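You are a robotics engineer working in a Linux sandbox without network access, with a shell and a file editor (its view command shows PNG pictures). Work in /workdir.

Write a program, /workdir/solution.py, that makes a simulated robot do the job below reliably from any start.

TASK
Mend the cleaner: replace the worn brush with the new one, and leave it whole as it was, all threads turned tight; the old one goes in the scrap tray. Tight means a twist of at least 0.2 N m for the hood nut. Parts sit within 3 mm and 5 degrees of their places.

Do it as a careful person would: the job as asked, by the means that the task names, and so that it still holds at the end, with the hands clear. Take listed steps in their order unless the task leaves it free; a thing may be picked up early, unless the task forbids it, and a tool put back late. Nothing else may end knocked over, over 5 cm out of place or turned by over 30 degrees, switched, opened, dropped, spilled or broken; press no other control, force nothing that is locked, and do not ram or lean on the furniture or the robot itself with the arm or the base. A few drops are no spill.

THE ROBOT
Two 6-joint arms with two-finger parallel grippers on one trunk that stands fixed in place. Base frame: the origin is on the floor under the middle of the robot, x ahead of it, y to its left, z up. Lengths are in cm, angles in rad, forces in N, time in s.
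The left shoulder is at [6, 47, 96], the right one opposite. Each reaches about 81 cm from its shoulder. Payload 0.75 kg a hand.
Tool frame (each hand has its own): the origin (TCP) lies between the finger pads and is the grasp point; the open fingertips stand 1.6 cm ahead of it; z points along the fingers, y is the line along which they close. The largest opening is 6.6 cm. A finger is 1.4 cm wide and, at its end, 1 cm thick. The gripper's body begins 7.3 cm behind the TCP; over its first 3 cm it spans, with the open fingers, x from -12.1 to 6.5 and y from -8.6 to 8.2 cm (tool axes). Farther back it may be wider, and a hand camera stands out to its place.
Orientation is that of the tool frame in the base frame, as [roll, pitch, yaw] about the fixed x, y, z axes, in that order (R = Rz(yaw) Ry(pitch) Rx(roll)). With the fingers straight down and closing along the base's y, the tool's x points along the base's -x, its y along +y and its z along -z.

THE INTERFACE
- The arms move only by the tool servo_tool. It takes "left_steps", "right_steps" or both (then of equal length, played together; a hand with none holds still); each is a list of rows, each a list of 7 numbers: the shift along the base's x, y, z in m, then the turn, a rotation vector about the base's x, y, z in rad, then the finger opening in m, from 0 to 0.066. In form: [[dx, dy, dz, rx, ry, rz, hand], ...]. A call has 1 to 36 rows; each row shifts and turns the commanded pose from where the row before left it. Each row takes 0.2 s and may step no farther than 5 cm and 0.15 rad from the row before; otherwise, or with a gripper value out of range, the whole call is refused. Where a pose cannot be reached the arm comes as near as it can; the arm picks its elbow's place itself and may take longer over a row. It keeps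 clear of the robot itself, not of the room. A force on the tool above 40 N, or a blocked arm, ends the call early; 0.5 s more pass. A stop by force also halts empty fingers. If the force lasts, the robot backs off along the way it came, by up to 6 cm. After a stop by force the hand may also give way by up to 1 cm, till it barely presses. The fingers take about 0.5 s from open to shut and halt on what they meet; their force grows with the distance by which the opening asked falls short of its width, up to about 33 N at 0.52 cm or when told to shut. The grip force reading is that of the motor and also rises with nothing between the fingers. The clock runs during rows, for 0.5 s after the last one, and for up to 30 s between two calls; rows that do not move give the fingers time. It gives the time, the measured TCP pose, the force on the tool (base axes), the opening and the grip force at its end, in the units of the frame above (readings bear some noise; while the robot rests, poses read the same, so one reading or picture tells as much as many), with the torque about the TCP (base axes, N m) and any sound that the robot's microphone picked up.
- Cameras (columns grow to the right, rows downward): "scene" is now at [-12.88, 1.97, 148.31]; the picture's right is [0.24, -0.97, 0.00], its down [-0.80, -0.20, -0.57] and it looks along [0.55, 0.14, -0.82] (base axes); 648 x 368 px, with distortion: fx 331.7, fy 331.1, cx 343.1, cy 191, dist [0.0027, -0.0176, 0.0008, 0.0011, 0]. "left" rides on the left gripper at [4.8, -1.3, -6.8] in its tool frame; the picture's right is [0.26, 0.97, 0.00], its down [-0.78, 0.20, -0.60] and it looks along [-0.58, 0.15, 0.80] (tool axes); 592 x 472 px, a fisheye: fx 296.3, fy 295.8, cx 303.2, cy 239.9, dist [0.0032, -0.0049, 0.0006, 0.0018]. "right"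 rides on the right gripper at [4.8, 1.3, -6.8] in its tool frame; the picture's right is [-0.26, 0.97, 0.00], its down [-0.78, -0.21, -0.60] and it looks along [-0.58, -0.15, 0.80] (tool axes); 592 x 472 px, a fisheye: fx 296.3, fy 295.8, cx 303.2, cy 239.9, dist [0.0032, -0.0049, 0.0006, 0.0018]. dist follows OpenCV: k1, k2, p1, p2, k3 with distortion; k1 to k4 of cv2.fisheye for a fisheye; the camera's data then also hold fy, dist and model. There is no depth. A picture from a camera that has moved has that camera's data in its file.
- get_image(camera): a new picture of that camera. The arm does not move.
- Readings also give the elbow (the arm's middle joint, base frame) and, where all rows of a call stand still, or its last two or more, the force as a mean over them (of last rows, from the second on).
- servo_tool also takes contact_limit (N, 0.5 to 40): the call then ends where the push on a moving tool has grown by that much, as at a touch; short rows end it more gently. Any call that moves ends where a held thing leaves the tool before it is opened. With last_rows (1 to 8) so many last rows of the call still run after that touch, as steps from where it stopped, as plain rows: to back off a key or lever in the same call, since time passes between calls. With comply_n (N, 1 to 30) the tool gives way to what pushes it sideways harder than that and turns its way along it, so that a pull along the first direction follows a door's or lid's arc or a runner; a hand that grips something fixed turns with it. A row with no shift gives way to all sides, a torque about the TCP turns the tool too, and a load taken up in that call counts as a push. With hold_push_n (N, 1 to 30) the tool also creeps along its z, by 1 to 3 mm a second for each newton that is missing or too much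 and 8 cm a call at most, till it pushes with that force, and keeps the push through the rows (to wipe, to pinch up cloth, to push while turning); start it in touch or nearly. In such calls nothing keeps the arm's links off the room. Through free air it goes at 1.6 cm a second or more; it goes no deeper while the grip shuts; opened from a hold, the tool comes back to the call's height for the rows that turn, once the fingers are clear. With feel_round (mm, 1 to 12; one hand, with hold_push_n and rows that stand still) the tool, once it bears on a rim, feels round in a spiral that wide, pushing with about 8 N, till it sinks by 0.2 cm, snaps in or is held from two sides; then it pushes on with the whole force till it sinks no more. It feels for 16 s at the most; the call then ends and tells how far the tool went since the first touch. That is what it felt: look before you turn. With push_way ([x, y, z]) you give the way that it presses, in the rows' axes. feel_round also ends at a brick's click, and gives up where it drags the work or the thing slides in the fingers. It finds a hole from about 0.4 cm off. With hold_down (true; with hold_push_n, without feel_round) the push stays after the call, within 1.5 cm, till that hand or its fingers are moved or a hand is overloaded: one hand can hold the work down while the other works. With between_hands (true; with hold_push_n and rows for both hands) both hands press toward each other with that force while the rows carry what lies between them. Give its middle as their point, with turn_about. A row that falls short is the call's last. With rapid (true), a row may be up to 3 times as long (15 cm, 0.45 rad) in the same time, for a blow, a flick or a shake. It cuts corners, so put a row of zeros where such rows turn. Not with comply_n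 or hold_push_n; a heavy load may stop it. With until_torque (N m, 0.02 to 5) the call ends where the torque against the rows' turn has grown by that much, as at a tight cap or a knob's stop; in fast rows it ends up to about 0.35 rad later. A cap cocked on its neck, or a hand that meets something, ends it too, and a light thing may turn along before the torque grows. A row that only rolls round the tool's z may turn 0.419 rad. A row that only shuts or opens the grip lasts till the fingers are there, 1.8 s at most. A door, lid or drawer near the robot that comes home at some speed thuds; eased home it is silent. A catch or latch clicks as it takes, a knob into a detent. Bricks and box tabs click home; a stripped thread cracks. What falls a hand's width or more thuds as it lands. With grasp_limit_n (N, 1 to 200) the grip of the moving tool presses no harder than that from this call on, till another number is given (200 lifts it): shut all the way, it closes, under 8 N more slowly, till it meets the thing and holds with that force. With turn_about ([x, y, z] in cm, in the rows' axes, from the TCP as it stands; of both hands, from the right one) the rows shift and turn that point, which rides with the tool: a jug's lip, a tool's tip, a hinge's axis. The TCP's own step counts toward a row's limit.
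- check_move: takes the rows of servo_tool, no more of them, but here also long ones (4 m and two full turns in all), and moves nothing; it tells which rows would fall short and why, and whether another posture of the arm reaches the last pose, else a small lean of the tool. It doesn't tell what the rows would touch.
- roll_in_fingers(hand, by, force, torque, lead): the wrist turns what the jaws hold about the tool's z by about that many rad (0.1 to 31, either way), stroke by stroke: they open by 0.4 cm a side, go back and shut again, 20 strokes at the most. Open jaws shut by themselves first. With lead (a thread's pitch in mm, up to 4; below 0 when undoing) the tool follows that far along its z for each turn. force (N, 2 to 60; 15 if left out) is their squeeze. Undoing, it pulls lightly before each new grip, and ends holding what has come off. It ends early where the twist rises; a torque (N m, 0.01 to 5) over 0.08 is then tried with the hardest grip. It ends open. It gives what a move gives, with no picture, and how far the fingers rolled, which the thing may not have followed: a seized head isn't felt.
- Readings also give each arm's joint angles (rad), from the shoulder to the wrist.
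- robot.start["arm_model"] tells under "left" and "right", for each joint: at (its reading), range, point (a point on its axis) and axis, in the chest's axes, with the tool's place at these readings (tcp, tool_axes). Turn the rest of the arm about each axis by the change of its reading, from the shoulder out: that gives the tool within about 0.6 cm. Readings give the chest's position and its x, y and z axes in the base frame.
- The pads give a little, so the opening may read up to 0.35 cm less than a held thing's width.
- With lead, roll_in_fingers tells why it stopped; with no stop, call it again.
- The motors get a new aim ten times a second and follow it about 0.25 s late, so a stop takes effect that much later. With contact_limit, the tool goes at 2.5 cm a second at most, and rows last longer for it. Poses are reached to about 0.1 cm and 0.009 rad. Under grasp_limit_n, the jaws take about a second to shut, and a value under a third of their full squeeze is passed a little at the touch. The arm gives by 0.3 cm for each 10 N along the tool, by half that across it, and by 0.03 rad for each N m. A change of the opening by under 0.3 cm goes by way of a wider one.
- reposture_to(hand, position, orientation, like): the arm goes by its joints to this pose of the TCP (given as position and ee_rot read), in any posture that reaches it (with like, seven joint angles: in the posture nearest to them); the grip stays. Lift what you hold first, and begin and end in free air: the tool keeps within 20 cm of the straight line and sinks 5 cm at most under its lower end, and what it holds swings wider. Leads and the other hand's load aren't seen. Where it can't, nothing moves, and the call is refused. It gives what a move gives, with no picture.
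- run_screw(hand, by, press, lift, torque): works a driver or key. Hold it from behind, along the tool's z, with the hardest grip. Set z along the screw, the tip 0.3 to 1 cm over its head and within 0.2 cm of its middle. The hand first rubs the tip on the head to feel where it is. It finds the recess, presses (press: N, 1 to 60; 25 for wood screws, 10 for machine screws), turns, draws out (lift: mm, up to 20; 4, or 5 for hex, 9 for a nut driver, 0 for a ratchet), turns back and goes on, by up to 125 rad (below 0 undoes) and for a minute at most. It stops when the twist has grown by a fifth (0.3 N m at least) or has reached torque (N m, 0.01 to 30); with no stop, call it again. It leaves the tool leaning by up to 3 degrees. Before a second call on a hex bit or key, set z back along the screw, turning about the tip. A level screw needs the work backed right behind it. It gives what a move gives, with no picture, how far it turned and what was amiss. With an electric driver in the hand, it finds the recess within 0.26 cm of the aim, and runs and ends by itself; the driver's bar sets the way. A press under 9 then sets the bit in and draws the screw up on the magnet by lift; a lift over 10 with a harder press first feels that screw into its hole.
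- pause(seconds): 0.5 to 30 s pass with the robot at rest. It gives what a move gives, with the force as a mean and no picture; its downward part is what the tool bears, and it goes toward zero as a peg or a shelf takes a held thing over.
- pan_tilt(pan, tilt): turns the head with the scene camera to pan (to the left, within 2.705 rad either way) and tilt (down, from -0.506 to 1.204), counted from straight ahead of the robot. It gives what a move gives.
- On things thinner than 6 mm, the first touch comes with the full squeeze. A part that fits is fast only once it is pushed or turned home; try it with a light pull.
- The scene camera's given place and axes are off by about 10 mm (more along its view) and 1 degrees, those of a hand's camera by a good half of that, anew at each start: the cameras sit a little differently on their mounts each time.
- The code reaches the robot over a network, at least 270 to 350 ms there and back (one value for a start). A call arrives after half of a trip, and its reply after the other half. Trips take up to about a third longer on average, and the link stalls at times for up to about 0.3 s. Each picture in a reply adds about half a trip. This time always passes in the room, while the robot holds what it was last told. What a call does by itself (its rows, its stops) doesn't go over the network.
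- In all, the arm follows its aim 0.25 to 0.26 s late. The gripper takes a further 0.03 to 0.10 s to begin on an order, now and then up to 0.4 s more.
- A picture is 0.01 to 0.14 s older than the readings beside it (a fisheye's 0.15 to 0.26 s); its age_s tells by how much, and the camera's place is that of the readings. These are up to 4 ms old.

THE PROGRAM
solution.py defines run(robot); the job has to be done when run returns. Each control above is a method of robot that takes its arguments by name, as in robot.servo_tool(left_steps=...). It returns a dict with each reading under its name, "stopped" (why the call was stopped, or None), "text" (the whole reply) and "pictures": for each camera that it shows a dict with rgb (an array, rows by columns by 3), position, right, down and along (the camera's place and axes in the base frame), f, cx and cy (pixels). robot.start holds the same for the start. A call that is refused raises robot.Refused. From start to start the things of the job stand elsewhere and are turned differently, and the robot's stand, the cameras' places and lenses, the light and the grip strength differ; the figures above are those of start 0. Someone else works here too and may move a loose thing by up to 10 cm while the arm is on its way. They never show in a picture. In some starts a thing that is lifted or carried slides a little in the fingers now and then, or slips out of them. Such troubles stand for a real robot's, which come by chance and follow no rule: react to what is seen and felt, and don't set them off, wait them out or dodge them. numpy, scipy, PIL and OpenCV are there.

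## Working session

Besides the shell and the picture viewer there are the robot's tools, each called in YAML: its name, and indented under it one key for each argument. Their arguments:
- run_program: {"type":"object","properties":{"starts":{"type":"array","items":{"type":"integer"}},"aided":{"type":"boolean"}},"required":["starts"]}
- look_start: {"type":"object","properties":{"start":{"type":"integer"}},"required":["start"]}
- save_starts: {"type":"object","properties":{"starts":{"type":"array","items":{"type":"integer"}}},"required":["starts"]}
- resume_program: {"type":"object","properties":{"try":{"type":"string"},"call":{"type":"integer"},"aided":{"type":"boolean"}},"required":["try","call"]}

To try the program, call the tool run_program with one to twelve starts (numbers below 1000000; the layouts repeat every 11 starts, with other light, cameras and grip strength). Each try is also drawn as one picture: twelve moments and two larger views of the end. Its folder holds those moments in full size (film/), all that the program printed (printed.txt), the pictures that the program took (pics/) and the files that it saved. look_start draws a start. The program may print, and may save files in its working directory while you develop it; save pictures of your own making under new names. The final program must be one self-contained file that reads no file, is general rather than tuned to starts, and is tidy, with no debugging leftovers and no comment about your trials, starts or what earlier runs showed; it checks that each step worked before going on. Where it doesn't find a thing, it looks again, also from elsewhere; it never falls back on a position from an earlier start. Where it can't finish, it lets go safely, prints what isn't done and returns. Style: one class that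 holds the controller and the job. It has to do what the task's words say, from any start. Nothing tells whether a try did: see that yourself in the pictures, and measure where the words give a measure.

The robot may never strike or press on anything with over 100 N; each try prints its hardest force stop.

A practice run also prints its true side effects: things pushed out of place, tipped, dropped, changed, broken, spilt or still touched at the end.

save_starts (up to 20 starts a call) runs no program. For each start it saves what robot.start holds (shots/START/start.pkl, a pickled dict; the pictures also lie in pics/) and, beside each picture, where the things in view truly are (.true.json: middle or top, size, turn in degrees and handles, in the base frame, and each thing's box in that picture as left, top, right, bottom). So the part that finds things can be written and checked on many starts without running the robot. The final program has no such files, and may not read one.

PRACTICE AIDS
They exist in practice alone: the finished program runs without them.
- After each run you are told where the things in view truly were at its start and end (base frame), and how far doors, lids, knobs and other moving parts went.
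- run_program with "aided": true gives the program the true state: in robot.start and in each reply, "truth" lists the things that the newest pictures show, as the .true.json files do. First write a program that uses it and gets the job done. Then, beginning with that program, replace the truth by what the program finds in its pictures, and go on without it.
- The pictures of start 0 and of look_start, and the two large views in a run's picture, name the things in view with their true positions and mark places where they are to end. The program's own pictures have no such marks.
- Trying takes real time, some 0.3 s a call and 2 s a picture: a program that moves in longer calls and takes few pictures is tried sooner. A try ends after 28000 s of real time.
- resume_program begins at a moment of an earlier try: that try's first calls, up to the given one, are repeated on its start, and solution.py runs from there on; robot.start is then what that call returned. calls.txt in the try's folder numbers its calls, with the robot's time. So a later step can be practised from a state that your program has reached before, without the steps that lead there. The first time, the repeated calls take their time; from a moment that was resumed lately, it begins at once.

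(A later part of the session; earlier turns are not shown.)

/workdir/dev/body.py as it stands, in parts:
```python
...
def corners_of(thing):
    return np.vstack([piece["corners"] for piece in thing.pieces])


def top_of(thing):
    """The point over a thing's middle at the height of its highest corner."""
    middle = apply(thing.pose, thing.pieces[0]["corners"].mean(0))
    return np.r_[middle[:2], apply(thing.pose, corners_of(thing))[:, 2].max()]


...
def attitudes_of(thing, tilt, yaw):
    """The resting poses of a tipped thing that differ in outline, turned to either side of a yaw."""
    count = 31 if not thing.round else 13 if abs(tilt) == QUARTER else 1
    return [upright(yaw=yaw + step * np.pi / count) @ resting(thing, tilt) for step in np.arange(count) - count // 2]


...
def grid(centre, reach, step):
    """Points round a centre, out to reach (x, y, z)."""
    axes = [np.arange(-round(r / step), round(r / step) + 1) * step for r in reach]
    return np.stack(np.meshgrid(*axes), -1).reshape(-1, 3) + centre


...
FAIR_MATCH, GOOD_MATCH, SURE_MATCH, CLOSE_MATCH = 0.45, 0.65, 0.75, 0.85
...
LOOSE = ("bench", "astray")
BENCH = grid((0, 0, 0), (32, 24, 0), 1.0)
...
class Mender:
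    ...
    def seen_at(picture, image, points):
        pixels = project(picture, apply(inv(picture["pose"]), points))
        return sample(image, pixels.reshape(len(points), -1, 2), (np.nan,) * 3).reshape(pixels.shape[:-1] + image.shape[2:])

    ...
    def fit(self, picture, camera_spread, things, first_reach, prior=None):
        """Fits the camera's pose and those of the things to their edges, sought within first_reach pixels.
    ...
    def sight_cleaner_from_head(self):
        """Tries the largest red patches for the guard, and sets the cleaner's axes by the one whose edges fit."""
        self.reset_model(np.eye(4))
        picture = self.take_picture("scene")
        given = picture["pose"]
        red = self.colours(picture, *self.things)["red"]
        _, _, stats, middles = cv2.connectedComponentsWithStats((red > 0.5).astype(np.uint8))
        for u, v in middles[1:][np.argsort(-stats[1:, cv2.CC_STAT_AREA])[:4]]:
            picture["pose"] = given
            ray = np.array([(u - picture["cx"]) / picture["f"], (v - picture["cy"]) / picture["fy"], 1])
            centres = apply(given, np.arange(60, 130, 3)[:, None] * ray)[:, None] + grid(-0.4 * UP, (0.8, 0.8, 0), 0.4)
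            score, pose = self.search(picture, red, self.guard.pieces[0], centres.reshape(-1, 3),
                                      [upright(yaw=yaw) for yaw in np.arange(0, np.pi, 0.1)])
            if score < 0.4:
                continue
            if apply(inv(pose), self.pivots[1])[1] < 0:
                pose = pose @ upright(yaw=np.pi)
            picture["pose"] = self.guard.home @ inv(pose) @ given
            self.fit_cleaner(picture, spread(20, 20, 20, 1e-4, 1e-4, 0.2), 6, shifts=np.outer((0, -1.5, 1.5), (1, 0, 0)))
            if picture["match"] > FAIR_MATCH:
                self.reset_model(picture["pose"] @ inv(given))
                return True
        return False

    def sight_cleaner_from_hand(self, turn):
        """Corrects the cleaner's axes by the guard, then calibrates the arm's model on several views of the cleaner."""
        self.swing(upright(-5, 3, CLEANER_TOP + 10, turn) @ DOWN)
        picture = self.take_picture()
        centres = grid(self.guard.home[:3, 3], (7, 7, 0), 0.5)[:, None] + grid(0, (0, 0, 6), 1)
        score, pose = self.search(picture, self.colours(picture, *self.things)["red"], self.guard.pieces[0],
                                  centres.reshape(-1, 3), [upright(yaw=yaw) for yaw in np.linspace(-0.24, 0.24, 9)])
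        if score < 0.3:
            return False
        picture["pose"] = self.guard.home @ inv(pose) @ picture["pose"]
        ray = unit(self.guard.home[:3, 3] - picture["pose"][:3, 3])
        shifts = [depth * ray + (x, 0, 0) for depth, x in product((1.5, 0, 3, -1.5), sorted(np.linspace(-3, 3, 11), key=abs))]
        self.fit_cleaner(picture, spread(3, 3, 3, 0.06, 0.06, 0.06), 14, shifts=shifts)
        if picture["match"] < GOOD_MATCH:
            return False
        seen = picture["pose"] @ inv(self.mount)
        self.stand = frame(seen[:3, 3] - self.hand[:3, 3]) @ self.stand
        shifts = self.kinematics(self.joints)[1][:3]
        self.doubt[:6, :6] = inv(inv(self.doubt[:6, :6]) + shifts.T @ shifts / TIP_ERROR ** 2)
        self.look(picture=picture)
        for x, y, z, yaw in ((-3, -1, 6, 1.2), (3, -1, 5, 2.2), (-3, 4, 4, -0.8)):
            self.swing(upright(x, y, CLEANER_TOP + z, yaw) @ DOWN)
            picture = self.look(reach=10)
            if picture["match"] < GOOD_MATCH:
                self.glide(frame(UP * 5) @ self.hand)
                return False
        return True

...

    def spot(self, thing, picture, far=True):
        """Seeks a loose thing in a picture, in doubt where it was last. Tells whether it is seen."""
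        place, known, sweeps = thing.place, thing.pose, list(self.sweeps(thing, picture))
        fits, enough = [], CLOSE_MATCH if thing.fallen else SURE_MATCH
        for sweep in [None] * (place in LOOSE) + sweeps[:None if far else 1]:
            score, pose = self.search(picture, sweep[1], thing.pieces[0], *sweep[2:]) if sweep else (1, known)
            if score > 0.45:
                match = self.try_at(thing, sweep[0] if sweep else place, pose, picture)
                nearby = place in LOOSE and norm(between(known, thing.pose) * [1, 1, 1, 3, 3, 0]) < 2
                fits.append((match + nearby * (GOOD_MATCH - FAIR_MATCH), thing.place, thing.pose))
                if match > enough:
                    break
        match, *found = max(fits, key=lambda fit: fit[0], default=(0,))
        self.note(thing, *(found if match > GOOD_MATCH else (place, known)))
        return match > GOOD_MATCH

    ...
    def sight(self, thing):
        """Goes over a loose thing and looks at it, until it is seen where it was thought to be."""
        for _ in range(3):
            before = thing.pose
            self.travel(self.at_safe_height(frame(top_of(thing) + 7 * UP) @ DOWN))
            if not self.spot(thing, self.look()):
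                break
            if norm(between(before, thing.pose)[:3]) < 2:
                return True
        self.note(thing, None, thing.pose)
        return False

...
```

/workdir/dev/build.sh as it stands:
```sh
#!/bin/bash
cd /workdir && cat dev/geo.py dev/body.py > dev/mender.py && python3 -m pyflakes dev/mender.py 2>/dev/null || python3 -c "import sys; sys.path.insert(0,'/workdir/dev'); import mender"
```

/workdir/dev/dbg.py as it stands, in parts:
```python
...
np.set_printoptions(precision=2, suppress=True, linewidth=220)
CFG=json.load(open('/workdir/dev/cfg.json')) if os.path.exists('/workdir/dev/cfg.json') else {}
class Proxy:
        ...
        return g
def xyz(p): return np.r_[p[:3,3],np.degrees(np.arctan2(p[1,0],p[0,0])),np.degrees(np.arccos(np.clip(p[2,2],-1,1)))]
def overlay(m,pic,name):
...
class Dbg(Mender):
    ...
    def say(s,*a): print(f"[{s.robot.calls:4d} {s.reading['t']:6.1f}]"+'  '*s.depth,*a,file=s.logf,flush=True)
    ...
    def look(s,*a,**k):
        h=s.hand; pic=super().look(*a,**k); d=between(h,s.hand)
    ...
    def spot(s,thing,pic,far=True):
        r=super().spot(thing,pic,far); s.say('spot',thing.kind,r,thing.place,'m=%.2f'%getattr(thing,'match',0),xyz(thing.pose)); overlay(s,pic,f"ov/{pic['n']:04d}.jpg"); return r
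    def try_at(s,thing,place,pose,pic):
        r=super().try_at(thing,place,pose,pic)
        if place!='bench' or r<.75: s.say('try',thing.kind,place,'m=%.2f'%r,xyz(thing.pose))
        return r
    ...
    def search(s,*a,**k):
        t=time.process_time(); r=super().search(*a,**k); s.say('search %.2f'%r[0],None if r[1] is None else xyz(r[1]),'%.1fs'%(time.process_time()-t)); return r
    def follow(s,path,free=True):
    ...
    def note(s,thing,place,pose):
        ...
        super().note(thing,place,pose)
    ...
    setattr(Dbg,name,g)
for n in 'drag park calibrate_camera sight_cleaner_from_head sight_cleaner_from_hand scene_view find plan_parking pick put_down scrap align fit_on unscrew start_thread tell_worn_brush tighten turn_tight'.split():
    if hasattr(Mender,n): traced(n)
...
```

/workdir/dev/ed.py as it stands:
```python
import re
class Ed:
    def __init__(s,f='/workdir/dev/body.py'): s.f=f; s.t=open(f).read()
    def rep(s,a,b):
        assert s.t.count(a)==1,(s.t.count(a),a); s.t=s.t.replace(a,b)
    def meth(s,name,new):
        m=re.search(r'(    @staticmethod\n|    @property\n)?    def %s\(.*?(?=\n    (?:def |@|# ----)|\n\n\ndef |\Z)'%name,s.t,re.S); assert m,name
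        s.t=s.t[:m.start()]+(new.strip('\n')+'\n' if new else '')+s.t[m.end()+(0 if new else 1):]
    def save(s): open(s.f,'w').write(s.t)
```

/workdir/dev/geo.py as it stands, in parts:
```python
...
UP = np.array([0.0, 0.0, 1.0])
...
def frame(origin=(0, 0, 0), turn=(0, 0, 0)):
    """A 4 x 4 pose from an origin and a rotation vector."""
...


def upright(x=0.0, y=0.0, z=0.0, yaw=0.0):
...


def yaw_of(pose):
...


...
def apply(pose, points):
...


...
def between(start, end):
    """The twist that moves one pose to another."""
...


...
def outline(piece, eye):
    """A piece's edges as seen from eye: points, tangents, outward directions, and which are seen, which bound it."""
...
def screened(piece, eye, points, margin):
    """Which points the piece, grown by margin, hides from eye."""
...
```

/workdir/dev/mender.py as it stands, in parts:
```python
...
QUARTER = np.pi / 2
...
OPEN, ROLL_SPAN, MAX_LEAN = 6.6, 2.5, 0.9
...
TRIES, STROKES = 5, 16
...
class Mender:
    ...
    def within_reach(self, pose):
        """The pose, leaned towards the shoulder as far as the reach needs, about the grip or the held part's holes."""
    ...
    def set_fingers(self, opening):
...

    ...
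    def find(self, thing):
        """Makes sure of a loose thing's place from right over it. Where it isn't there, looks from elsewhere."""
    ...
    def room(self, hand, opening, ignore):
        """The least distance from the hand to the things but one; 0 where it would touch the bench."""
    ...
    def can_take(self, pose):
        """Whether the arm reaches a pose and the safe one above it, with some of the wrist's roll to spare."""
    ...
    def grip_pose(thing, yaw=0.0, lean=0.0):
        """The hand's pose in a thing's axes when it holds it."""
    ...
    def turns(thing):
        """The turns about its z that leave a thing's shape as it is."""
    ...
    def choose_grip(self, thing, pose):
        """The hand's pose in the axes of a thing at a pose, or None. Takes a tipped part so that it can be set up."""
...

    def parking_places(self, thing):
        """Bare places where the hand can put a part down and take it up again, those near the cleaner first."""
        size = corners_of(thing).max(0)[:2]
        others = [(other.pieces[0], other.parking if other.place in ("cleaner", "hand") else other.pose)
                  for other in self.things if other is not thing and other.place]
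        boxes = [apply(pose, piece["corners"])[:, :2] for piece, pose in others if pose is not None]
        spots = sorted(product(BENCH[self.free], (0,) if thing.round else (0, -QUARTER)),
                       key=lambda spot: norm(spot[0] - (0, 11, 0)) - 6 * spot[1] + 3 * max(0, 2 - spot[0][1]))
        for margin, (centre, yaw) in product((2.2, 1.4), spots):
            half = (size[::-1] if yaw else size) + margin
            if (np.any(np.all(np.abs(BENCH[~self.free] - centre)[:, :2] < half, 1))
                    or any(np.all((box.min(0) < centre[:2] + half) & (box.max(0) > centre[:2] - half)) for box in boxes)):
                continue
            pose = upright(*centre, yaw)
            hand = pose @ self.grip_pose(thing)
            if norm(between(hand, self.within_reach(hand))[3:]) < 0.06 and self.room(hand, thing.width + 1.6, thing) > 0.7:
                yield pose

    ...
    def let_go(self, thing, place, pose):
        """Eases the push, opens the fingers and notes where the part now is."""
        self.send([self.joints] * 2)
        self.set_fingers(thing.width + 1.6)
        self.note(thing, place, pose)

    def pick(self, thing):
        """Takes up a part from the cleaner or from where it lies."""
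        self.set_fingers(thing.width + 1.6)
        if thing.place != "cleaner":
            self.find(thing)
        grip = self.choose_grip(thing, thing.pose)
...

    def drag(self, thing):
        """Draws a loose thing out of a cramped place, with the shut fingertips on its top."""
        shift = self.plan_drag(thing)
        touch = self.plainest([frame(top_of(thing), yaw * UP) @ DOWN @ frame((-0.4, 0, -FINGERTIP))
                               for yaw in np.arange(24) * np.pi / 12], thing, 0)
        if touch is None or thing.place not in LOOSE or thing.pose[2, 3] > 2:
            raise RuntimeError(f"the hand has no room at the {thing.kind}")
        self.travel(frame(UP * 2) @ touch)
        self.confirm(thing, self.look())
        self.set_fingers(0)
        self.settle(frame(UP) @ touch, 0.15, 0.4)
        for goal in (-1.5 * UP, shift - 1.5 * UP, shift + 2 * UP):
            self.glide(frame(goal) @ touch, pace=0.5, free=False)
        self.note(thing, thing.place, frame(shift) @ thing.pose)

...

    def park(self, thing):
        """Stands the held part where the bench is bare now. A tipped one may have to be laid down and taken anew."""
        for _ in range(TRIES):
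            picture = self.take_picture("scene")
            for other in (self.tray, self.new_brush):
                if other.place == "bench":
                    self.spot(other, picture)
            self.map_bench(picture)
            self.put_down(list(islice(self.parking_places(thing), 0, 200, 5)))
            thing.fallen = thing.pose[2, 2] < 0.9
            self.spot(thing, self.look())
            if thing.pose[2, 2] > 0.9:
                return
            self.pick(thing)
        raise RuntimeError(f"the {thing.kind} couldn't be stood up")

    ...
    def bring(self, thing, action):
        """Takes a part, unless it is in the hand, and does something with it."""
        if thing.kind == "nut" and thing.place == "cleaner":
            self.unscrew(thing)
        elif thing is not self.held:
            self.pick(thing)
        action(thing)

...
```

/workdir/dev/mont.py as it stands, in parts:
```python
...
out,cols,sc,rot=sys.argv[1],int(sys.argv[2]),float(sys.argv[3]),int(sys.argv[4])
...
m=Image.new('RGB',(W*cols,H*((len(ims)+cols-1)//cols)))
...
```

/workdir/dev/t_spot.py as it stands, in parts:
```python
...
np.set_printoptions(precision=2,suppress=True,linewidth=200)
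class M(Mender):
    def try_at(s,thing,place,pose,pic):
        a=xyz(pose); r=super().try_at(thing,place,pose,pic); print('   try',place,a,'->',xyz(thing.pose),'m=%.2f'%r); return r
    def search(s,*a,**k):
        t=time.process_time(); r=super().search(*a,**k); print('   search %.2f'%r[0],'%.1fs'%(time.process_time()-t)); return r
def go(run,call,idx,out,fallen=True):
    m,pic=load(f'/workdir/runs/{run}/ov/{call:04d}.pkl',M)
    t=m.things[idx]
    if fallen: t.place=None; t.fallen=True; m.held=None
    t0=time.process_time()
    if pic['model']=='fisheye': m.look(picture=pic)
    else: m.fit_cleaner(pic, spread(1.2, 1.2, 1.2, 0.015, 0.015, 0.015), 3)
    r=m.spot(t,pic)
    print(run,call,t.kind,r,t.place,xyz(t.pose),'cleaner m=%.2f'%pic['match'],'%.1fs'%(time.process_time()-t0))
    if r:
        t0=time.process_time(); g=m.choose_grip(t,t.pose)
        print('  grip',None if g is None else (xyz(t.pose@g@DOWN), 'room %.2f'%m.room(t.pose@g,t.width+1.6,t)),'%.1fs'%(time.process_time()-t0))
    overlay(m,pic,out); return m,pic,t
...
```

View /tmp/m.png

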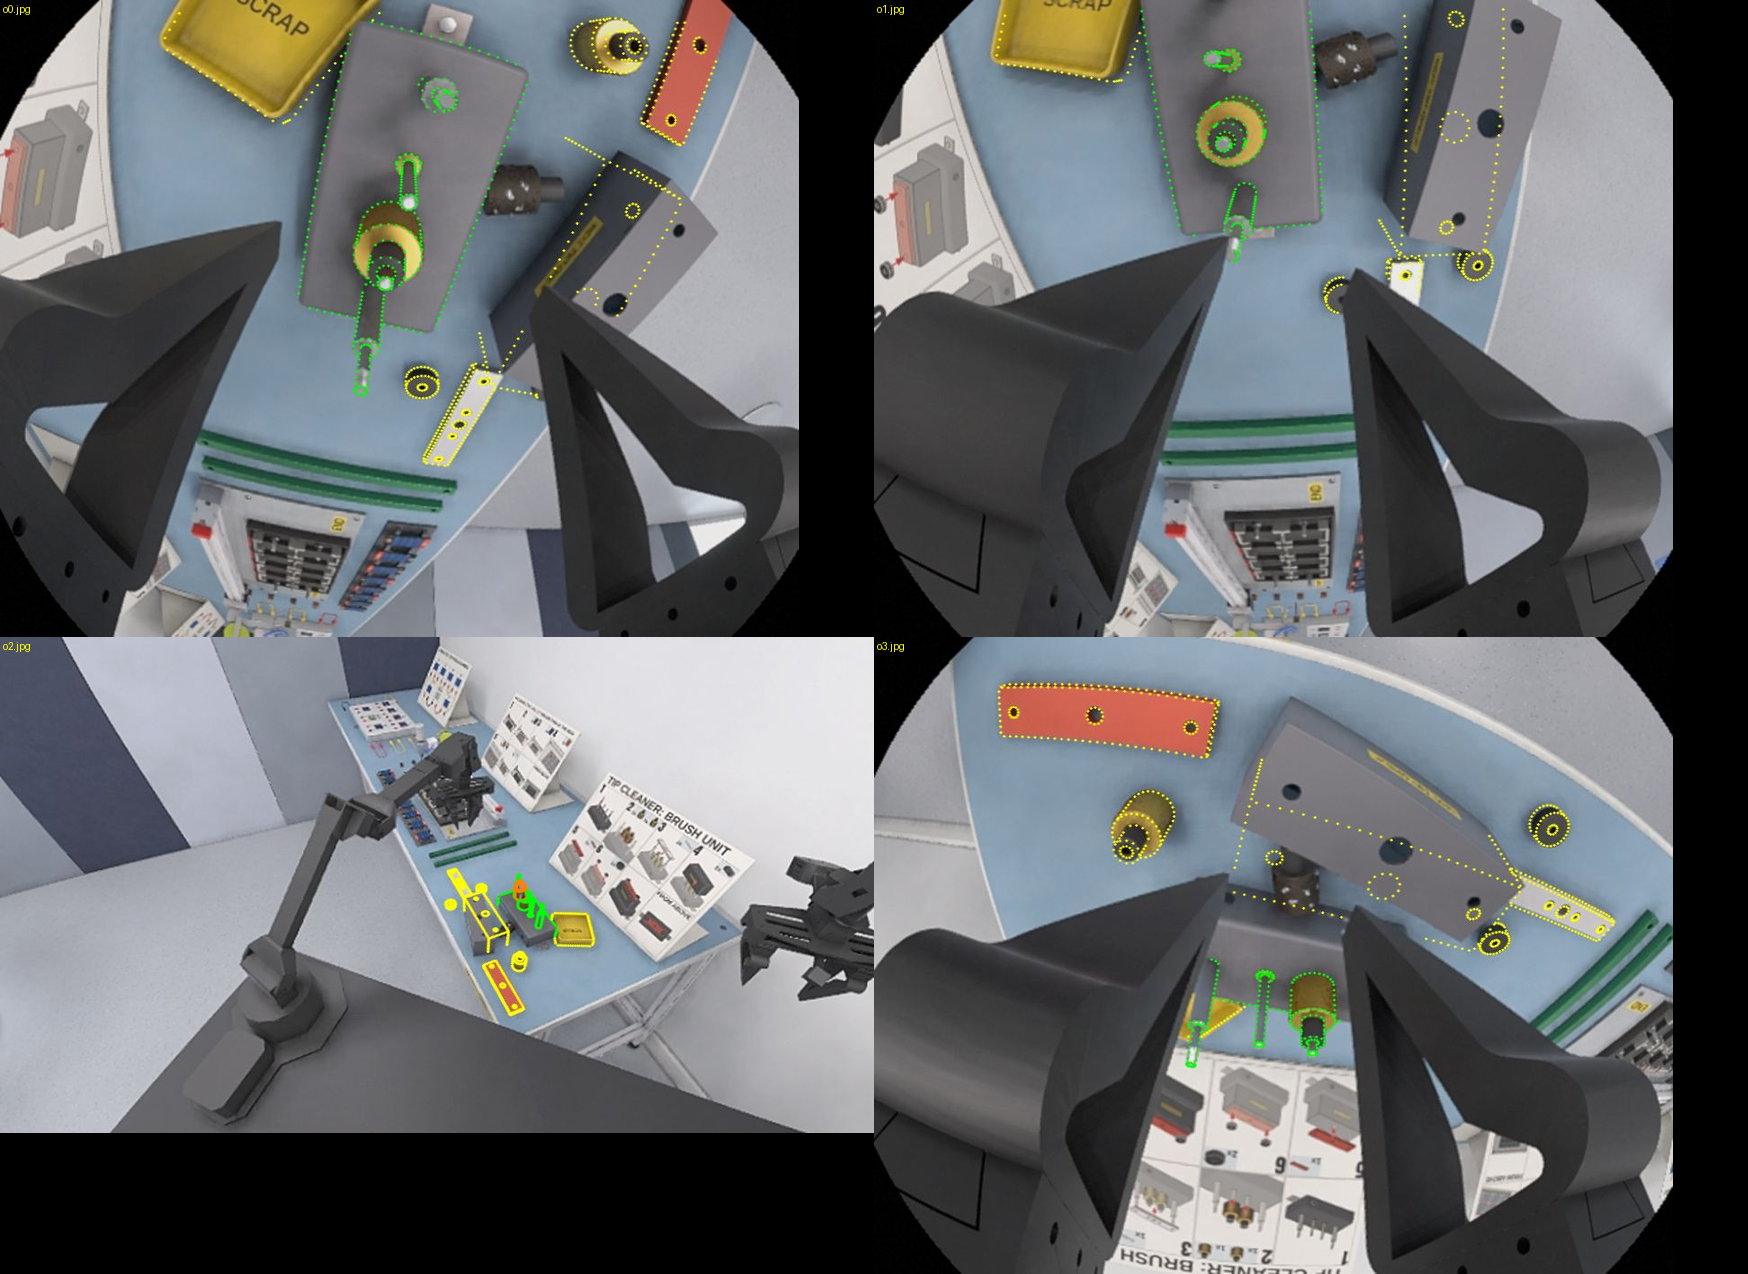

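```bash
cd /workdir/dev && cat > /tmp/e2.py <<'EOF'
import sys; sys.path.insert(0,'/workdir/dev')
from ed import Ed
e=Ed()
e.rep('''def top_of(thing):''','''def silhouette(thing, eye, depth):
    """Points of a thing's outline as seen from eye, in its axes, and steps of some depth outward from them."""
    points, _, outward, _, bounding = map(np.concatenate, zip(*(outline(piece, eye) for piece in thing.pieces)))
    for piece in thing.pieces:
        bounding &= ~screened(piece, eye, 2 * (points + depth * outward) - eye, 0)
    return points[bounding], depth * outward[bounding]


def top_of(thing):''')
e.meth('search','''
    def search(self, picture, image, thing, centres, attitudes):
        """Poses at which a thing's outline parts its colour in image from the rest, the best first.

        In an image of full colours, any step across the outline counts.
        """
        corners, depth, found = corners_of(thing), 0.35 if picture["model"] == "fisheye" else 0.55, []
        if image.ndim == 2:
            nearby = cv2.dilate(np.nan_to_num(image), np.ones((15, 15)))
            step = np.ptp(corners, 0)[:2].min() / 3
            probes = grid(apply(attitudes[0], corners.mean(0)), (step, step, 0), step)
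            centres = centres[np.any(self.seen_at(picture, nearby, centres[:, None] + probes) > 0.5, 1)]
        cells = np.unique(np.round(centres / (3 if thing.round else 6)), axis=0, return_inverse=True)[1].ravel()
        for cell, attitude in product(np.unique(cells), attitudes):
            spots = centres[cells == cell]
            points, steps = silhouette(thing, apply(inv(frame(spots.mean(0)) @ attitude), picture["pose"][:3, 3]), depth)
            points, steps = spots[:, None] + apply(attitude, points), steps @ attitude[:3, :3].T
            inner, outer = self.seen_at(picture, image, points - steps), self.seen_at(picture, image, points + steps)
            contrast = inner - outer if image.ndim == 2 else np.minimum(norm(inner - outer, axis=-1) / 0.3, 1)
            weights = (steps @ np.c_[attitude[:3, 1], np.cross(attitude[:3, 1], UP)]) ** 2
            weights /= weights.sum(0) + 1e-9
            scores = np.mean(np.nan_to_num(contrast) @ weights / np.maximum(np.isfinite(contrast) @ weights, 0.6), 1)
            if scores.max() > 0.35:
                found.append((scores.max(), frame(spots[scores >= scores.max() - 0.01].mean(0)) @ attitude))
        return [pose for _, pose in sorted(found, key=lambda hit: -hit[0])]
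''')
e.rep('''            score, pose = self.search(picture, red, self.guard.pieces[0], centres.reshape(-1, 3),
                                      [upright(yaw=yaw) for yaw in np.arange(0, np.pi, 0.1)])
            if score < 0.4:
                continue
            if apply(inv(pose), self.pivots[1])[1] < 0:
                pose = pose @ upright(yaw=np.pi)
''','''            poses = self.search(picture, red, self.guard, centres.reshape(-1, 3),
                                [upright(yaw=yaw) for yaw in np.arange(0, np.pi, 0.1)])
            if not poses:
                continue
            pose = poses[0] @ upright(yaw=np.pi if apply(inv(poses[0]), self.pivots[1])[1] < 0 else 0)
''')
e.rep('''        score, pose = self.search(picture, self.colours(picture, *self.things)["red"], self.guard.pieces[0],
                                  centres.reshape(-1, 3), [upright(yaw=yaw) for yaw in np.linspace(-0.24, 0.24, 9)])
        if score < 0.3:
            return False
        picture["pose"] = self.guard.home @ inv(pose) @ picture["pose"]
''','''        poses = self.search(picture, self.colours(picture, *self.things)["red"], self.guard, centres.reshape(-1, 3),
                            [upright(yaw=yaw) for yaw in np.linspace(-0.24, 0.24, 9)])
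        if not poses:
            return False
        picture["pose"] = self.guard.home @ inv(poses[0]) @ picture["pose"]
''')
e.meth('sweeps','''
    def guesses(self, thing, picture, far):
        """Places and poses at which a picture may show a loose thing, the plainest first."""
        place, known = thing.place, thing.pose
        colour = self.colours(picture, thing)[thing.colour]

        def sweep(place, image, centres, attitudes):
            poses = self.search(picture, image, thing, centres, attitudes)
            return [(place, pose) for pose in poses[:6 if thing.fallen else 1]]

        if place in LOOSE:
            yield place, known
            yaws = [0] if thing.round and abs(known[2, 2]) > 0.9 else np.linspace(-0.4, 0.4, 9)
            yield from sweep(place, colour, grid(known[:3, 3], (2.4, 2.4, 0), 0.3),
                             [upright(yaw=yaw) @ frame(-known[:3, 3]) @ known for yaw in yaws])
        if not far:
            return
        if thing.fallen:
            yield "astray", thing.home
        bench, base = grid(0, (32, 24, 0), 0.4), corners_of(self.base).max(0)
        bench = bench[np.any(np.abs(bench[:, :2]) > base[:2] + [-1.5, 0.8], 1) & ~self.foreign[KDTree(BENCH).query(bench)[1]]]
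        yield from sweep("bench", colour, bench, attitudes_of(thing, 0, yaw_of(known)))
        if thing.fallen:
            under = [other for other in self.things if other.place in ("fixed", "cleaner") and not other.round]
            colours = self.colours(picture, thing, *under)["any"]
            for tilt in thing.tilts:
                attitudes = attitudes_of(thing, tilt, yaw_of(known))
                if tilt:
                    yield from sweep("astray", colour, bench, attitudes)
                for height in (thing.seat,) if thing.round else (thing.seat, thing.entry):
                    yield from sweep("astray", colours, grid(height * UP, (8 if thing.round else 3, 4, 0), 0.4), attitudes)
''')
e.meth('spot','''
    def spot(self, thing, picture, far=True):
        """Seeks a loose thing in a picture, in doubt where it was last. Tells whether it is seen."""
        place, known, fits = thing.place, thing.pose, []
        for guess in self.guesses(thing, picture, far):
            match = self.try_at(thing, *guess, picture)
            nearby = place in LOOSE and norm(between(known, thing.pose) * [1, 1, 1, 3, 3, 0]) < 2
            fits.append((match + nearby * (GOOD_MATCH - FAIR_MATCH), match, thing.place, thing.pose))
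            if match > (CLOSE_MATCH if thing.fallen else SURE_MATCH):
                break
        merit, thing.match, *found = max(fits, key=lambda fit: fit[0], default=(0, 0))
        self.note(thing, *(found if merit > GOOD_MATCH else (place, known)))
        return merit > GOOD_MATCH
''')
e.rep('''            if not self.spot(thing, self.look()):
                break''','''            if not self.spot(thing, self.look()) or (thing.fallen and thing.match < GOOD_MATCH):
                break''')
e.save()
d=Ed('/workdir/dev/dbg.py')
d.rep("s.say('search %.2f'%r[0],None if r[1] is None else xyz(r[1]),'%.1fs'%(time.process_time()-t))","s.say('search',len(r),xyz(r[0]) if r else None,'%.1fs'%(time.process_time()-t))")
d.rep("""def xyz(p): return np.r_[p[:3,3],np.degrees(np.arctan2(p[1,0],p[0,0])),""","""def xyz(p): return np.r_[p[:3,3],np.degrees(np.arctan2(p[1,0],p[0,0]) if abs(p[2,2])>.5 else np.arctan2(p[1,2],p[0,2])),""")
d.rep("np.arccos(np.clip(p[2,2],-1,1))","np.arccos(min(1,abs(p[2,2]))) if p[2,2]>-.9 or not inv_ok else np.arccos(p[2,2].clip(-1,1))")
d.rep("def xyz(p):","def xyz(p,inv_ok=False):")
d.rep("'m=%.2f'%getattr(thing,'match',0),xyz(thing.pose))","'m=%.2f'%getattr(thing,'match',0),xyz(thing.pose,True))")
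d.rep("if place!='bench' or r<.75: s.say('try'","if r>.6 and thing.fallen or r<.75 and not thing.fallen: s.say('try'")
d.save()
t=Ed('/workdir/dev/t_spot.py')
t.rep("print('   search %.2f'%r[0],'%.1fs'%(time.process_time()-t))","V>1 and print('   search',len(r),'%.1fs'%(time.process_time()-t))")
t.rep("print('   try',place,a,'->',xyz(thing.pose),'m=%.2f'%r)","r>.55 and print('   try',place,a,'->',xyz(thing.pose,1),'m=%.2f'%r)")
t.rep("class M(","V=int(os.environ.get('V',1))\nclass M(")
t.rep("t.place,xyz(t.pose),","t.place,xyz(t.pose,1),'m=%.2f'%t.match,")
t.save()
EOF
python3 /tmp/e2.py && ./build.sh && python3 t_spot.py 027_start129:256:6 027_start129:263:6 027_start129:259:6 027_start129:261:6 027_start122:226:1 027_start122:232:1
```

```text
   try astray [ -2.04   7.22   1.35 -55.38  90.  ] -> [ -1.89   7.37   1.59 -67.31  89.49] m=0.61
   try astray [ -0.36   4.78   1.35 124.62  90.  ] -> [ -0.69   4.64   1.53 116.53  88.53] m=0.58
027_start129 256 worn brush False None [-1.73  0.    4.4   0.    0.  ] m=0.61 cleaner m=0.90 8.3s
   try astray [ -1.73   7.39   1.35 -69.23  90.  ] -> [ -1.9    7.41   1.38 -68.07  88.94] m=0.64
   try astray [ -2.04   7.22   1.35 -55.38  90.  ] -> [ -1.99   7.32   1.39 -62.51  87.03] m=0.66
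   try astray [ -0.67   4.61   1.35 110.77  90.  ] -> [ -0.85   4.62   1.51 109.36  89.06] m=0.64
   try astray [ -0.36   4.78   1.35 124.62  90.  ] -> [ -0.64   4.67   1.49 117.34  87.64] m=0.62
   try astray [-1.02  4.13  1.35 96.93 90.  ] -> [-0.99  4.15  1.34 99.22 89.57] m=0.56
027_start129 263 worn brush True astray [ -1.99   7.32   1.39 -62.51  87.03] m=0.66 cleaner m=0.92 5.2s
  grip None 0.6s
   try astray [ 5.6 -0.4  4.4  0.   0. ] -> [ 5.52 -1.03  4.41 -0.08  8.55] m=0.64
   try astray [ 4.4 -0.   4.4  0.   0. ] -> [ 4.21 -0.44  4.41 -0.02  6.2 ] m=0.62
   try astray [ -4.64  15.56   1.35 -13.85  90.  ] -> [ -5.17  15.92   1.24 -14.13  88.71] m=0.66
   try astray [-4.88 15.    1.35  0.   90.  ] -> [-5.36 15.75  1.22 -2.35 87.38] m=0.62
   try astray [ -4.51  15.49   1.35 -27.69  90.  ] -> [ -5.15  15.99   1.23 -31.2   87.73] m=0.61
   try astray [ 29.02  13.87   1.35 -83.08  90.  ] -> [ 29.2   13.8    1.37 -80.75  85.19] m=0.64
   try astray [ 28.67  13.79   1.35 -69.23  90.  ] -> [ 28.88  13.79   1.37 -75.08  85.12] m=0.61
   try astray [  4.09   0.29   5.76 -27.69  90.  ] -> [  3.4    0.04   5.67 -31.51  88.82] m=0.66
   try astray [  2.89   0.89   5.76 -27.69  90.  ] -> [  2.62  -0.02   5.8  -15.03  89.  ] m=0.77
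   try astray [  2.56   0.36   5.76 -13.85  90.  ] -> [  2.6   -0.06   5.79 -12.69  88.52] m=0.73
   try astray [  3.56   0.82   5.76 -55.38  90.  ] -> [  3.31   0.32   5.74 -51.42  85.88] m=0.79
   try astray [  4.09   0.98   5.76 -41.54  90.  ] -> [  4.83   0.57   5.89 -51.06  89.65] m=0.60
   try astray [ 4.62 -3.07  5.76 83.08 90.  ] -> [ 4.52 -2.97  5.68 78.45 86.66] m=0.62
   try astray [ 29.38 -12.27   1.35  96.92  90.  ] -> [ 29.3  -12.4    1.36  90.93  88.65] m=0.67
   try astray [ -4.52 -14.4    1.35 180.    90.  ] -> [ -4.91 -13.14   1.16 177.51  88.96] m=0.56
   try astray [  6.51  -0.69   5.76 152.31  90.  ] -> [  5.92  -1.42   5.73 150.1   89.58] m=0.78
   try astray [  6.44  -2.42   5.76 124.62  90.  ] -> [  6.62  -2.43   5.75 131.59  86.47] m=0.60
   try astray [   7.84   -1.24    5.76 -166.15   90.  ] -> [   7.46   -1.09    5.64 -165.46   87.78] m=0.64
   try astray [   7.51   -0.91    5.76 -152.31   90.  ] -> [   7.28   -0.5     5.64 -155.25   88.15] m=0.55
027_start129 259 worn brush True astray [  3.31   0.32   5.74 -51.42  85.88] m=0.79 cleaner m=0.92 12.6s
  grip (array([  6.42,  -3.1 ,   6.54, -52.48,  17.16]), 'room 0.51') 0.8s
027_start129 261 worn brush False None [-3.87 15.46 -0.    0.    0.01] m=0.49 cleaner m=0.90 8.5s
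   try astray [0.62 0.44 5.32 5.81 8.02] -> [0.76 0.16 5.31 5.62 9.09] m=0.85
027_start122 226 hood True astray [0.76 0.16 5.31 5.62 9.09] m=0.85 cleaner m=0.26 17.5s
  grip (array([ 0.24,  0.4 , 10.89,  5.62,  9.09]), 'room 1.64') 0.0s
   try astray [-0.4   0.4   6.2   5.81  0.  ] -> [0.69 0.25 5.31 5.58 8.46] m=0.96
027_start122 232 hood True astray [0.69 0.25 5.31 5.58 8.46] m=0.96 cleaner m=0.09 5.6s
  grip (array([ 0.23,  0.45, 10.9 ,  5.58,  8.46]), 'room 1.61') 0.0s
```

```bash
cd /workdir/dev && python3 - <<'EOF'
from ed import Ed
t=Ed('/workdir/dev/t_spot.py')
t.rep("    r=m.spot(t,pic)\n","""    global Q; Q=True
    for o in m.things:
        if o.place in LOOSE and o is not t: m.spot(o,pic,False)
    Q=False
    r=m.spot(t,pic)
    cv2.imwrite(out.replace('.jpg','c.png'),np.nan_to_num(m.colours(pic,t)[t.colour]*255,nan=100))
""")
t.rep("r>.55 and","r>.55 and not Q and")
t.save()
EOF
python3 t_spot.py 027_start129:256:6 027_start129:263:6; python3 mont.py /tmp/m.png 2 2 0 /tmp/o0.jpg:400,100,800,400 /tmp/o0c.png:266,66,533,266 /tmp/o1.jpg:400,0,800,300 /tmp/o1c.png:266,0,533,200
```

```text
   try astray [ -1.73   7.79   1.35 -69.23  90.  ] -> [ -1.85   7.45   1.37 -67.58  88.04] m=0.66
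   try astray [ -0.67   4.81   1.35 110.77  90.  ] -> [ -0.73   4.71   1.36 110.64  89.25] m=0.67
   try astray [-1.42  4.53  1.35 96.92 90.  ] -> [ -0.98   4.43   1.69 107.62  88.99] m=0.62
   try astray [ -1.07   4.61   1.35 110.77  90.  ] -> [ -0.83   4.6    1.53 109.21  88.7 ] m=0.67
   try astray [ -0.36   4.98   1.35 124.62  90.  ] -> [ -0.67   4.74   1.37 114.52  86.73] m=0.65
027_start129 256 worn brush True astray [ -0.83   4.6    1.53 109.21  88.7 ] m=0.67 cleaner m=0.90 10.5s
  grip None 0.4s
   try astray [ -1.73   7.39   1.35 -69.23  90.  ] -> [ -1.9    7.41   1.38 -68.07  88.94] m=0.64
   try astray [ -2.04   7.22   1.35 -55.38  90.  ] -> [ -1.99   7.32   1.39 -62.52  87.03] m=0.66
   try astray [ -0.67   4.61   1.35 110.77  90.  ] -> [ -0.85   4.62   1.51 109.36  89.07] m=0.64
   try astray [ -0.36   4.78   1.35 124.62  90.  ] -> [ -0.64   4.67   1.49 117.34  87.64] m=0.62
027_start129 263 worn brush True astray [ -1.99   7.32   1.39 -62.52  87.03] m=0.66 cleaner m=0.92 6.3s
  grip None 0.5s[ WARN:0@11.425] global loadsave.cpp:1063 imwrite_ Unsupported depth image for selected encoder is fallbacked to CV_8U.
```

View /tmp/m.png

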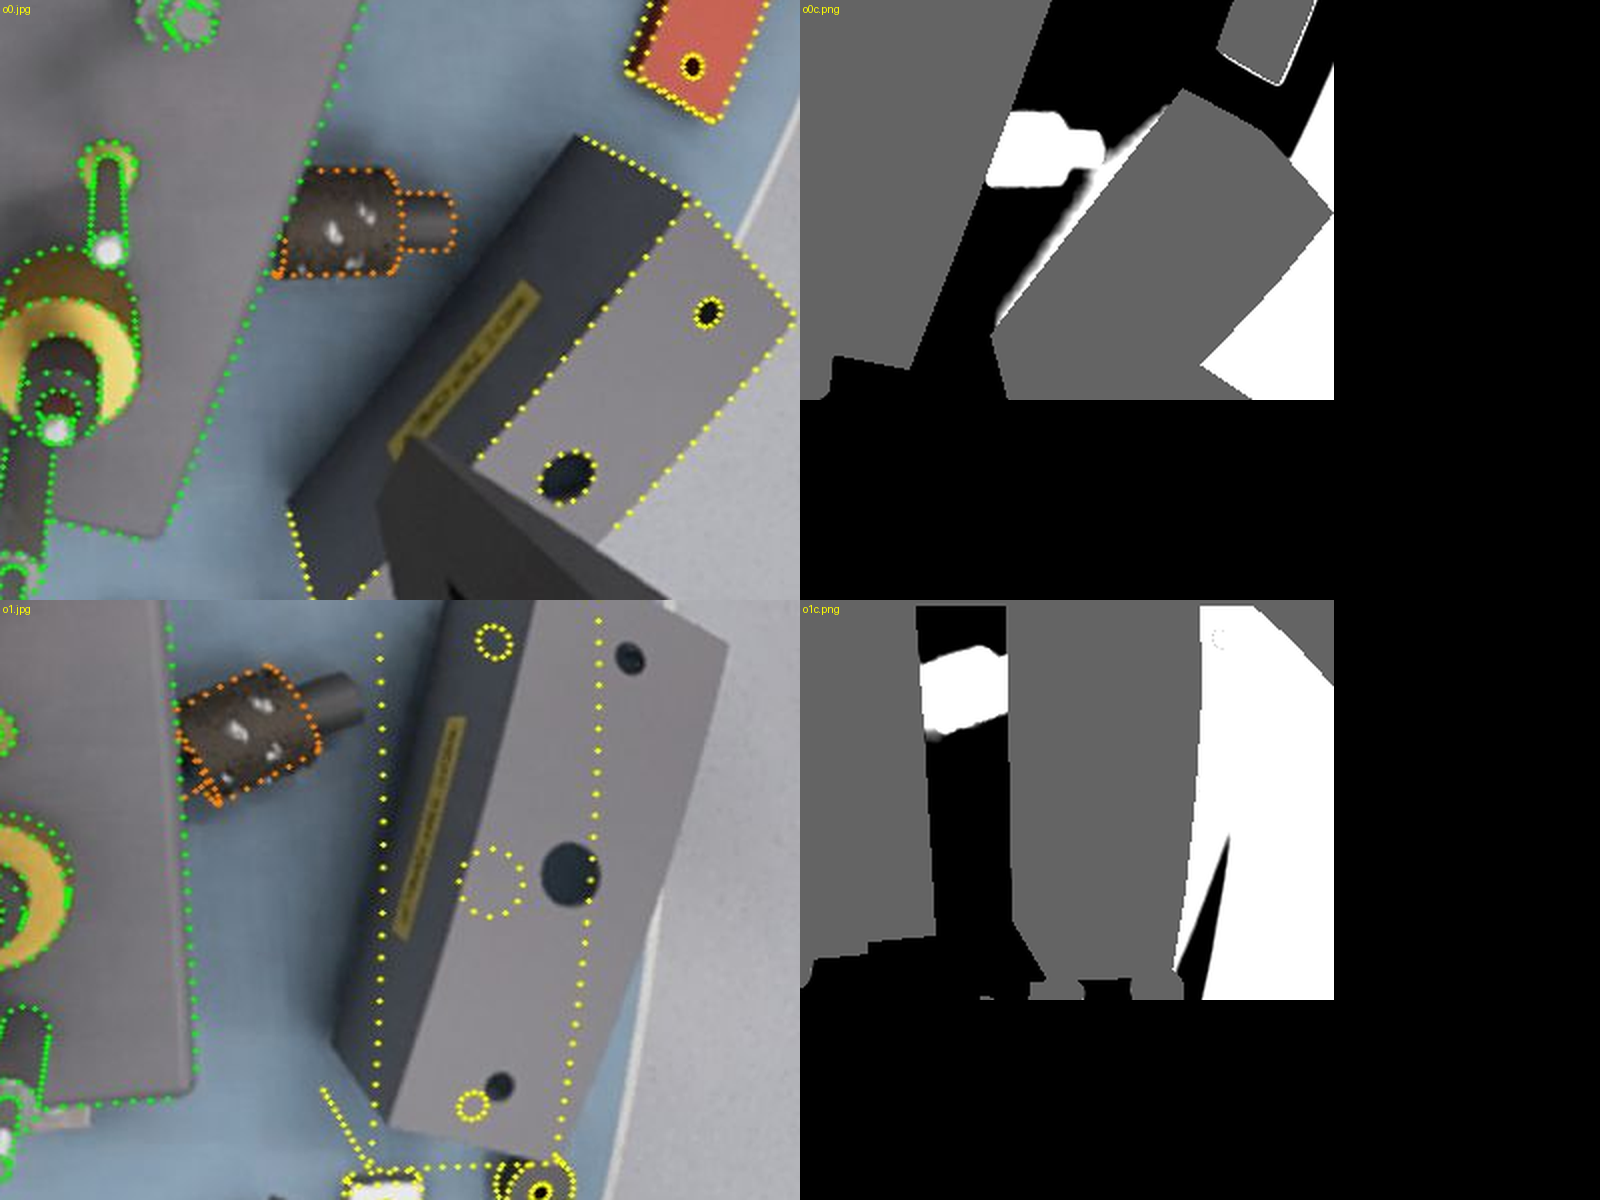

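```bash
cd /workdir/dev && python3 - <<'EOF'
from ed import Ed
e=Ed()
e.rep('''                hits = outward[(weight > 0.25) & (np.abs(offset) < 1.3), :2]
                shown, found = shown + outward[:, :2].T @ outward[:, :2], found + hits.T @ hits
                rows = np.zeros((len(points), len(pull)))
                push = outward @ thing.pose[:3, :3].T
''','''                push = outward @ thing.pose[:3, :3].T
                hits = push[(weight > 0.25) & (np.abs(offset) < 1.3), :2]
                shown, found = shown + push[:, :2].T @ push[:, :2], found + hits.T @ hits
                rows = np.zeros((len(points), len(pull)))
''')
e.save()
EOF
./build.sh; cat > /tmp/w.py <<'EOF'
import sys; sys.path.insert(0,'/workdir/dev')
from t_spot import *
import mender
m,pic,t=go('027_start129',256,6,'/tmp/o0.jpg')
for o in m.things: print(o.kind,o.place,xyz(o.pose))
def best(label):
    res=[]
    for h,w in ((4.1,1.5),(1.5,2.7),(2.2,2.7)):
        t.grips=(h,h,h); R=[]
        for yaw,lean in product(m.turns(t),range(-24,25)):
            H=t.pose@m.grip_pose(t,yaw,lean/10)
            if -H[2,2]>np.cos(MAX_LEAN) and abs(H[2,1])<.15: R.append((round(m.room(m.within_reach(H),w+1.6,t),2),round(np.degrees(lean/10)),m.can_take(H)))
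        print(label,h,w,sorted(R)[::-1][:6])
best('all')
m.hood.place=None; best('no hood')
EOF
python3 /tmp/w.py
```

```text
   try astray [ -1.73   7.79   1.35 -69.23  90.  ] -> [ -1.85   7.45   1.37 -67.58  88.04] m=0.78
   try astray [ -2.44   7.62   1.35 -55.38  90.  ] -> [ -2.5    7.45   1.31 -46.74  86.79] m=0.59
   try astray [ -0.67   4.81   1.35 110.77  90.  ] -> [ -0.73   4.71   1.36 110.64  89.25] m=0.79
   try astray [-1.42  4.53  1.35 96.92 90.  ] -> [ -0.98   4.43   1.69 107.62  88.99] m=0.69
   try astray [ -1.07   4.61   1.35 110.77  90.  ] -> [ -0.83   4.6    1.53 109.21  88.7 ] m=0.79
   try astray [ -0.36   4.98   1.35 124.62  90.  ] -> [ -0.67   4.74   1.37 114.52  86.73] m=0.68
027_start129 256 worn brush True astray [ -0.73   4.71   1.36 110.64  89.25] m=0.79 cleaner m=0.90 9.3s
  grip None 0.4s
base fixed [ 0. -0. -0. -0.  0.]
hood bench [  1.68  12.97   0.02 -14.31   0.09]
guard bench [-15.08  14.57  -0.     0.02   0.05]
bridge bench [19.19 10.44  0.17 -0.13  0.08]
nut bench [  12.73   15.6     0.03 -134.73    0.03]
nut bench [  15.17    5.65   -0.01 -134.88    0.03]
worn brush astray [ -0.73   4.71   1.36 110.64  89.25]
brush cleaner [ 1.73  0.01  4.4  -0.    0.02]
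brush bench [-11.39   8.47  -0.03  -0.07   0.18]
tray bench [-8.03 -9.7  -0.14 64.73  0.37]
all 4.1 1.5 [(0.0, -40, False), (np.float64(-1.07), 103, True), (np.float64(-1.07), -109, False), (np.float64(-1.32), 109, True), (np.float64(-1.46), -115, False), (np.float64(-1.61), 97, True)]
all 1.5 2.7 [(0.0, -40, False), (np.float64(-1.85), -86, False), (np.float64(-2.02), 80, True), (np.float64(-2.12), -92, False), (np.float64(-2.23), -80, False), (np.float64(-2.29), 74, True)]
all 2.2 2.7 [(0.0, -40, False), (np.float64(-1.49), -92, False), (np.float64(-1.72), 86, True), (np.float64(-1.74), -97, False), (np.float64(-2.0), 92, True), (np.float64(-2.01), -103, False)]
no hood 4.1 1.5 [(np.float64(3.04), -57, True), (np.float64(3.0), -63, True), (np.float64(2.65), 57, True), (np.float64(2.61), 52, True), (np.float64(2.59), -52, True), (np.float64(2.58), 63, True)]
no hood 1.5 2.7 [(np.float64(0.5), -46, True), (np.float64(0.45), -52, True), (np.float64(0.4), -57, True), (np.float64(0.35), -63, False), (np.float64(0.26), 40, False), (np.float64(0.17), 46, True)]
no hood 2.2 2.7 [(np.float64(1.1), -52, True), (np.float64(1.05), -57, True), (np.float64(1.01), -63, True), (np.float64(0.83), 46, True), (np.float64(0.74), 52, True), (np.float64(0.66), 57, True)][ WARN:0@9.606] global loadsave.cpp:1063 imwrite_ Unsupported depth image for selected encoder is fallbacked to CV_8U.
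```

```bash
cd /workdir/dev && cat > /tmp/e3.py <<'EOF'
import sys; sys.path.insert(0,'/workdir/dev')
from ed import Ed
e=Ed()
e.rep('''                for height in (thing.seat,) if thing.round else (thing.seat, thing.entry):
                    yield from sweep("astray", colours, grid(height * UP, (8 if thing.round else 3, 4, 0), 0.4), attitudes)
''','''                for height in heights if picture["model"] == "fisheye" else ():
                    yield from sweep("astray", colours, grid(height * UP, (8 if thing.round else 3, 4, 0), 0.4), attitudes)
''')
e.rep('''            colours = self.colours(picture, thing, *under)["any"]
''','''            colours = self.colours(picture, thing, *under)["any"]
            heights = (thing.seat,) if thing.round else (thing.seat, thing.entry)
''')
e.meth('parking_places','''
    def parking_places(self, thing, wanted=None):
        """Bare places, well off a wanted thing, where the hand can put a part down and take it up again; near ones first."""
        size, boxes = corners_of(thing).max(0)[:2], []
        for other in self.things:
            pose = other.parking if other.place in ("cleaner", "hand") else other.pose
            if other.place and other is not thing and pose is not None:
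                corners, extra = apply(pose, corners_of(other))[:, :2], 3.0 * (other is wanted)
                boxes.append((corners.min(0) - extra, corners.max(0) + extra))
        spots = sorted(product(BENCH[self.free], (0,) if thing.round else (0, -QUARTER)),
                       key=lambda spot: norm(spot[0] - (0, 11, 0)) - 6 * spot[1] + 3 * max(0, 2 - spot[0][1]))
        for margin, (centre, yaw) in product((2.2, 1.4), spots):
            half = (size[::-1] if yaw else size) + margin
            if (np.any(np.all(np.abs(BENCH[~self.free] - centre)[:, :2] < half, 1))
                    or any(np.all((low < centre[:2] + half) & (high > centre[:2] - half)) for low, high in boxes)):
                continue
            pose = upright(*centre, yaw)
            hand = pose @ self.grip_pose(thing)
            if norm(between(hand, self.within_reach(hand))[3:]) < 0.06 and self.room(hand, thing.width + 1.6, thing) > 0.7:
                yield pose
''')
e.rep("apply(pose, corners_of(other))[:, :2], 3.0 * (other is wanted)","apply(pose, other.pieces[0][\"corners\"])[:, :2], 4.0 * (other is wanted)")
e.rep('''        self.set_fingers(thing.width + 1.6)
        if thing.place != "cleaner":
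            self.find(thing)
        grip = self.choose_grip(thing, thing.pose)
        if grip is None:
            self.drag(thing)
            raise RuntimeError(f"the {thing.kind} had to be drawn into the open")
''','''        for _ in range(TRIES):
            self.set_fingers(thing.width + 1.6)
            if thing.place != "cleaner":
                self.find(thing)
            grip = self.choose_grip(thing, thing.pose)
            if grip is not None:
                break
            self.make_room(thing)
        else:
            raise RuntimeError(f"the hand has no room at the {thing.kind}")
''')
e.rep('''    def drag(self, thing):''','''    def make_room(self, thing):
        """Moves a parked part that keeps the hand from a thing. Failing that, draws the thing into the open."""
        for other in (*self.nuts, self.bridge, self.guard, self.new_brush, self.hood):
            if other.place == "bench" and other is not thing and self.choose_grip(other, other.pose) is not None:
                other.place = None
                helps = self.choose_grip(thing, thing.pose) is not None and list(islice(self.parking_places(other, thing), 1))
                other.place = "bench"
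                if helps:
                    self.pick(other)
                    self.park(other, thing)
                    return
        self.drag(thing)

    def drag(self, thing):''')
e.rep("def park(self, thing):","def park(self, thing, wanted=None):")
e.rep("islice(self.parking_places(thing), 0, 200, 5)","islice(self.parking_places(thing, wanted), 0, 200, 5)")
e.rep('''                if other.place == "bench":
                    self.spot(other, picture)
''','''                if other.place == "bench":
                    self.spot(other, picture)
''')
e.rep('''        """Takes a part, unless it is in the hand, and does something with it."""
''','''        """Takes a part, unless it is in the hand, and does something with it."""
        if self.held and self.held is not thing:
            self.park(self.held, thing)
''')
e.save()
d=Ed('/workdir/dev/dbg.py'); d.rep("'drag park ","'make_room drag park "); d.save()
EOF
python3 /tmp/e3.py; ./build.sh;  cat > /tmp/w.py <<'EOF'
import sys; sys.path.insert(0,'/workdir/dev')
from t_spot import *
import mender
m,pic,t=go('027_start129',256,6,'/tmp/o0.jpg')
m.hood.place=None
t0=time.time(); print([xyz(p) for p in islice(m.parking_places(m.hood,t),5)],time.time()-t0)
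for y in range(24,-25,-1): print('%3d'%y,''.join('.' if m.free[np.argmin(norm(BENCH-[x,y,0],axis=1))] else '#' for x in range(-32,33)))
EOF
python3 /tmp/w.py 2>&1 | tail -52
```

```text
027_start129 256 worn brush True astray [ -0.73   4.71   1.36 110.64  89.25] m=0.79 cleaner m=0.90 7.1s
  grip None 0.3s
[array([-19.,   2.,   0., -90.,   0.]), array([-20.,   2.,   0., -90.,   0.]), array([-21.,   2.,   0., -90.,   0.]), array([-22.,   2.,   0., -90.,   0.]), array([-19.,   1.,   0., -90.,   0.])] 0.1770467758178711
 24 #################################################################
 23 #################################################################
 22 #################################################################
 21 #################################################################
 20 #################################################################
 19 #########..................................................######
 18 ########...................................................######
 17 #######....................................................######
 16 ######......................................................#####
 15 ######......................................................#####
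 14 ######....#..................................................####
 13 ######........................................................###
 12 ######.....#..#.#####.#........................................##
 11 ######........................................................###
 10 ######..............##........................................###
  9 ######..............###.......................................###
  8 ######.............######.....................................###
  7 ######..............#####.....................................###
  6 ######...............####.....................................##.
  5 ######....................#.....##.#.#........................###
  4 ######..................##################....................###
  3 ######..................####################..................##.
  2 ######..................#####################.................###
  1 ######................#######################.................##.
  0 ######................#######################.................##.
 -1 ######................#######################.................###
 -2 ######.................######################.................##.
 -3 ######................#.#####################.................###
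 -4 ######................########################................##.
 -5 ######...............##########################...............##.
 -6 ######...............###########################..............##.
 -7 ######..............##############################............##.
 -8 ######..............#############..###############.#..........##.
 -9 ######.............#############....################..........##.
-10 ######.............#############......#..#....................##.
-11 ######............##############..............................##.
-12 ######.............############...............................##.
-13 ######..............###########...............................##.
-14 ######...............#########................................##.
-15 ######.................#######...................................
-16 ######...................#####...................................
-17 ######.....................##....................................
-18 ######...........................................................
-19 ######.....................................########..............
-20 ######........................######################.............
-21 ######............##################################.............
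-22 ######...############################################............
-23 ######..##############################################...........
-24 ######..###############################################..........
```

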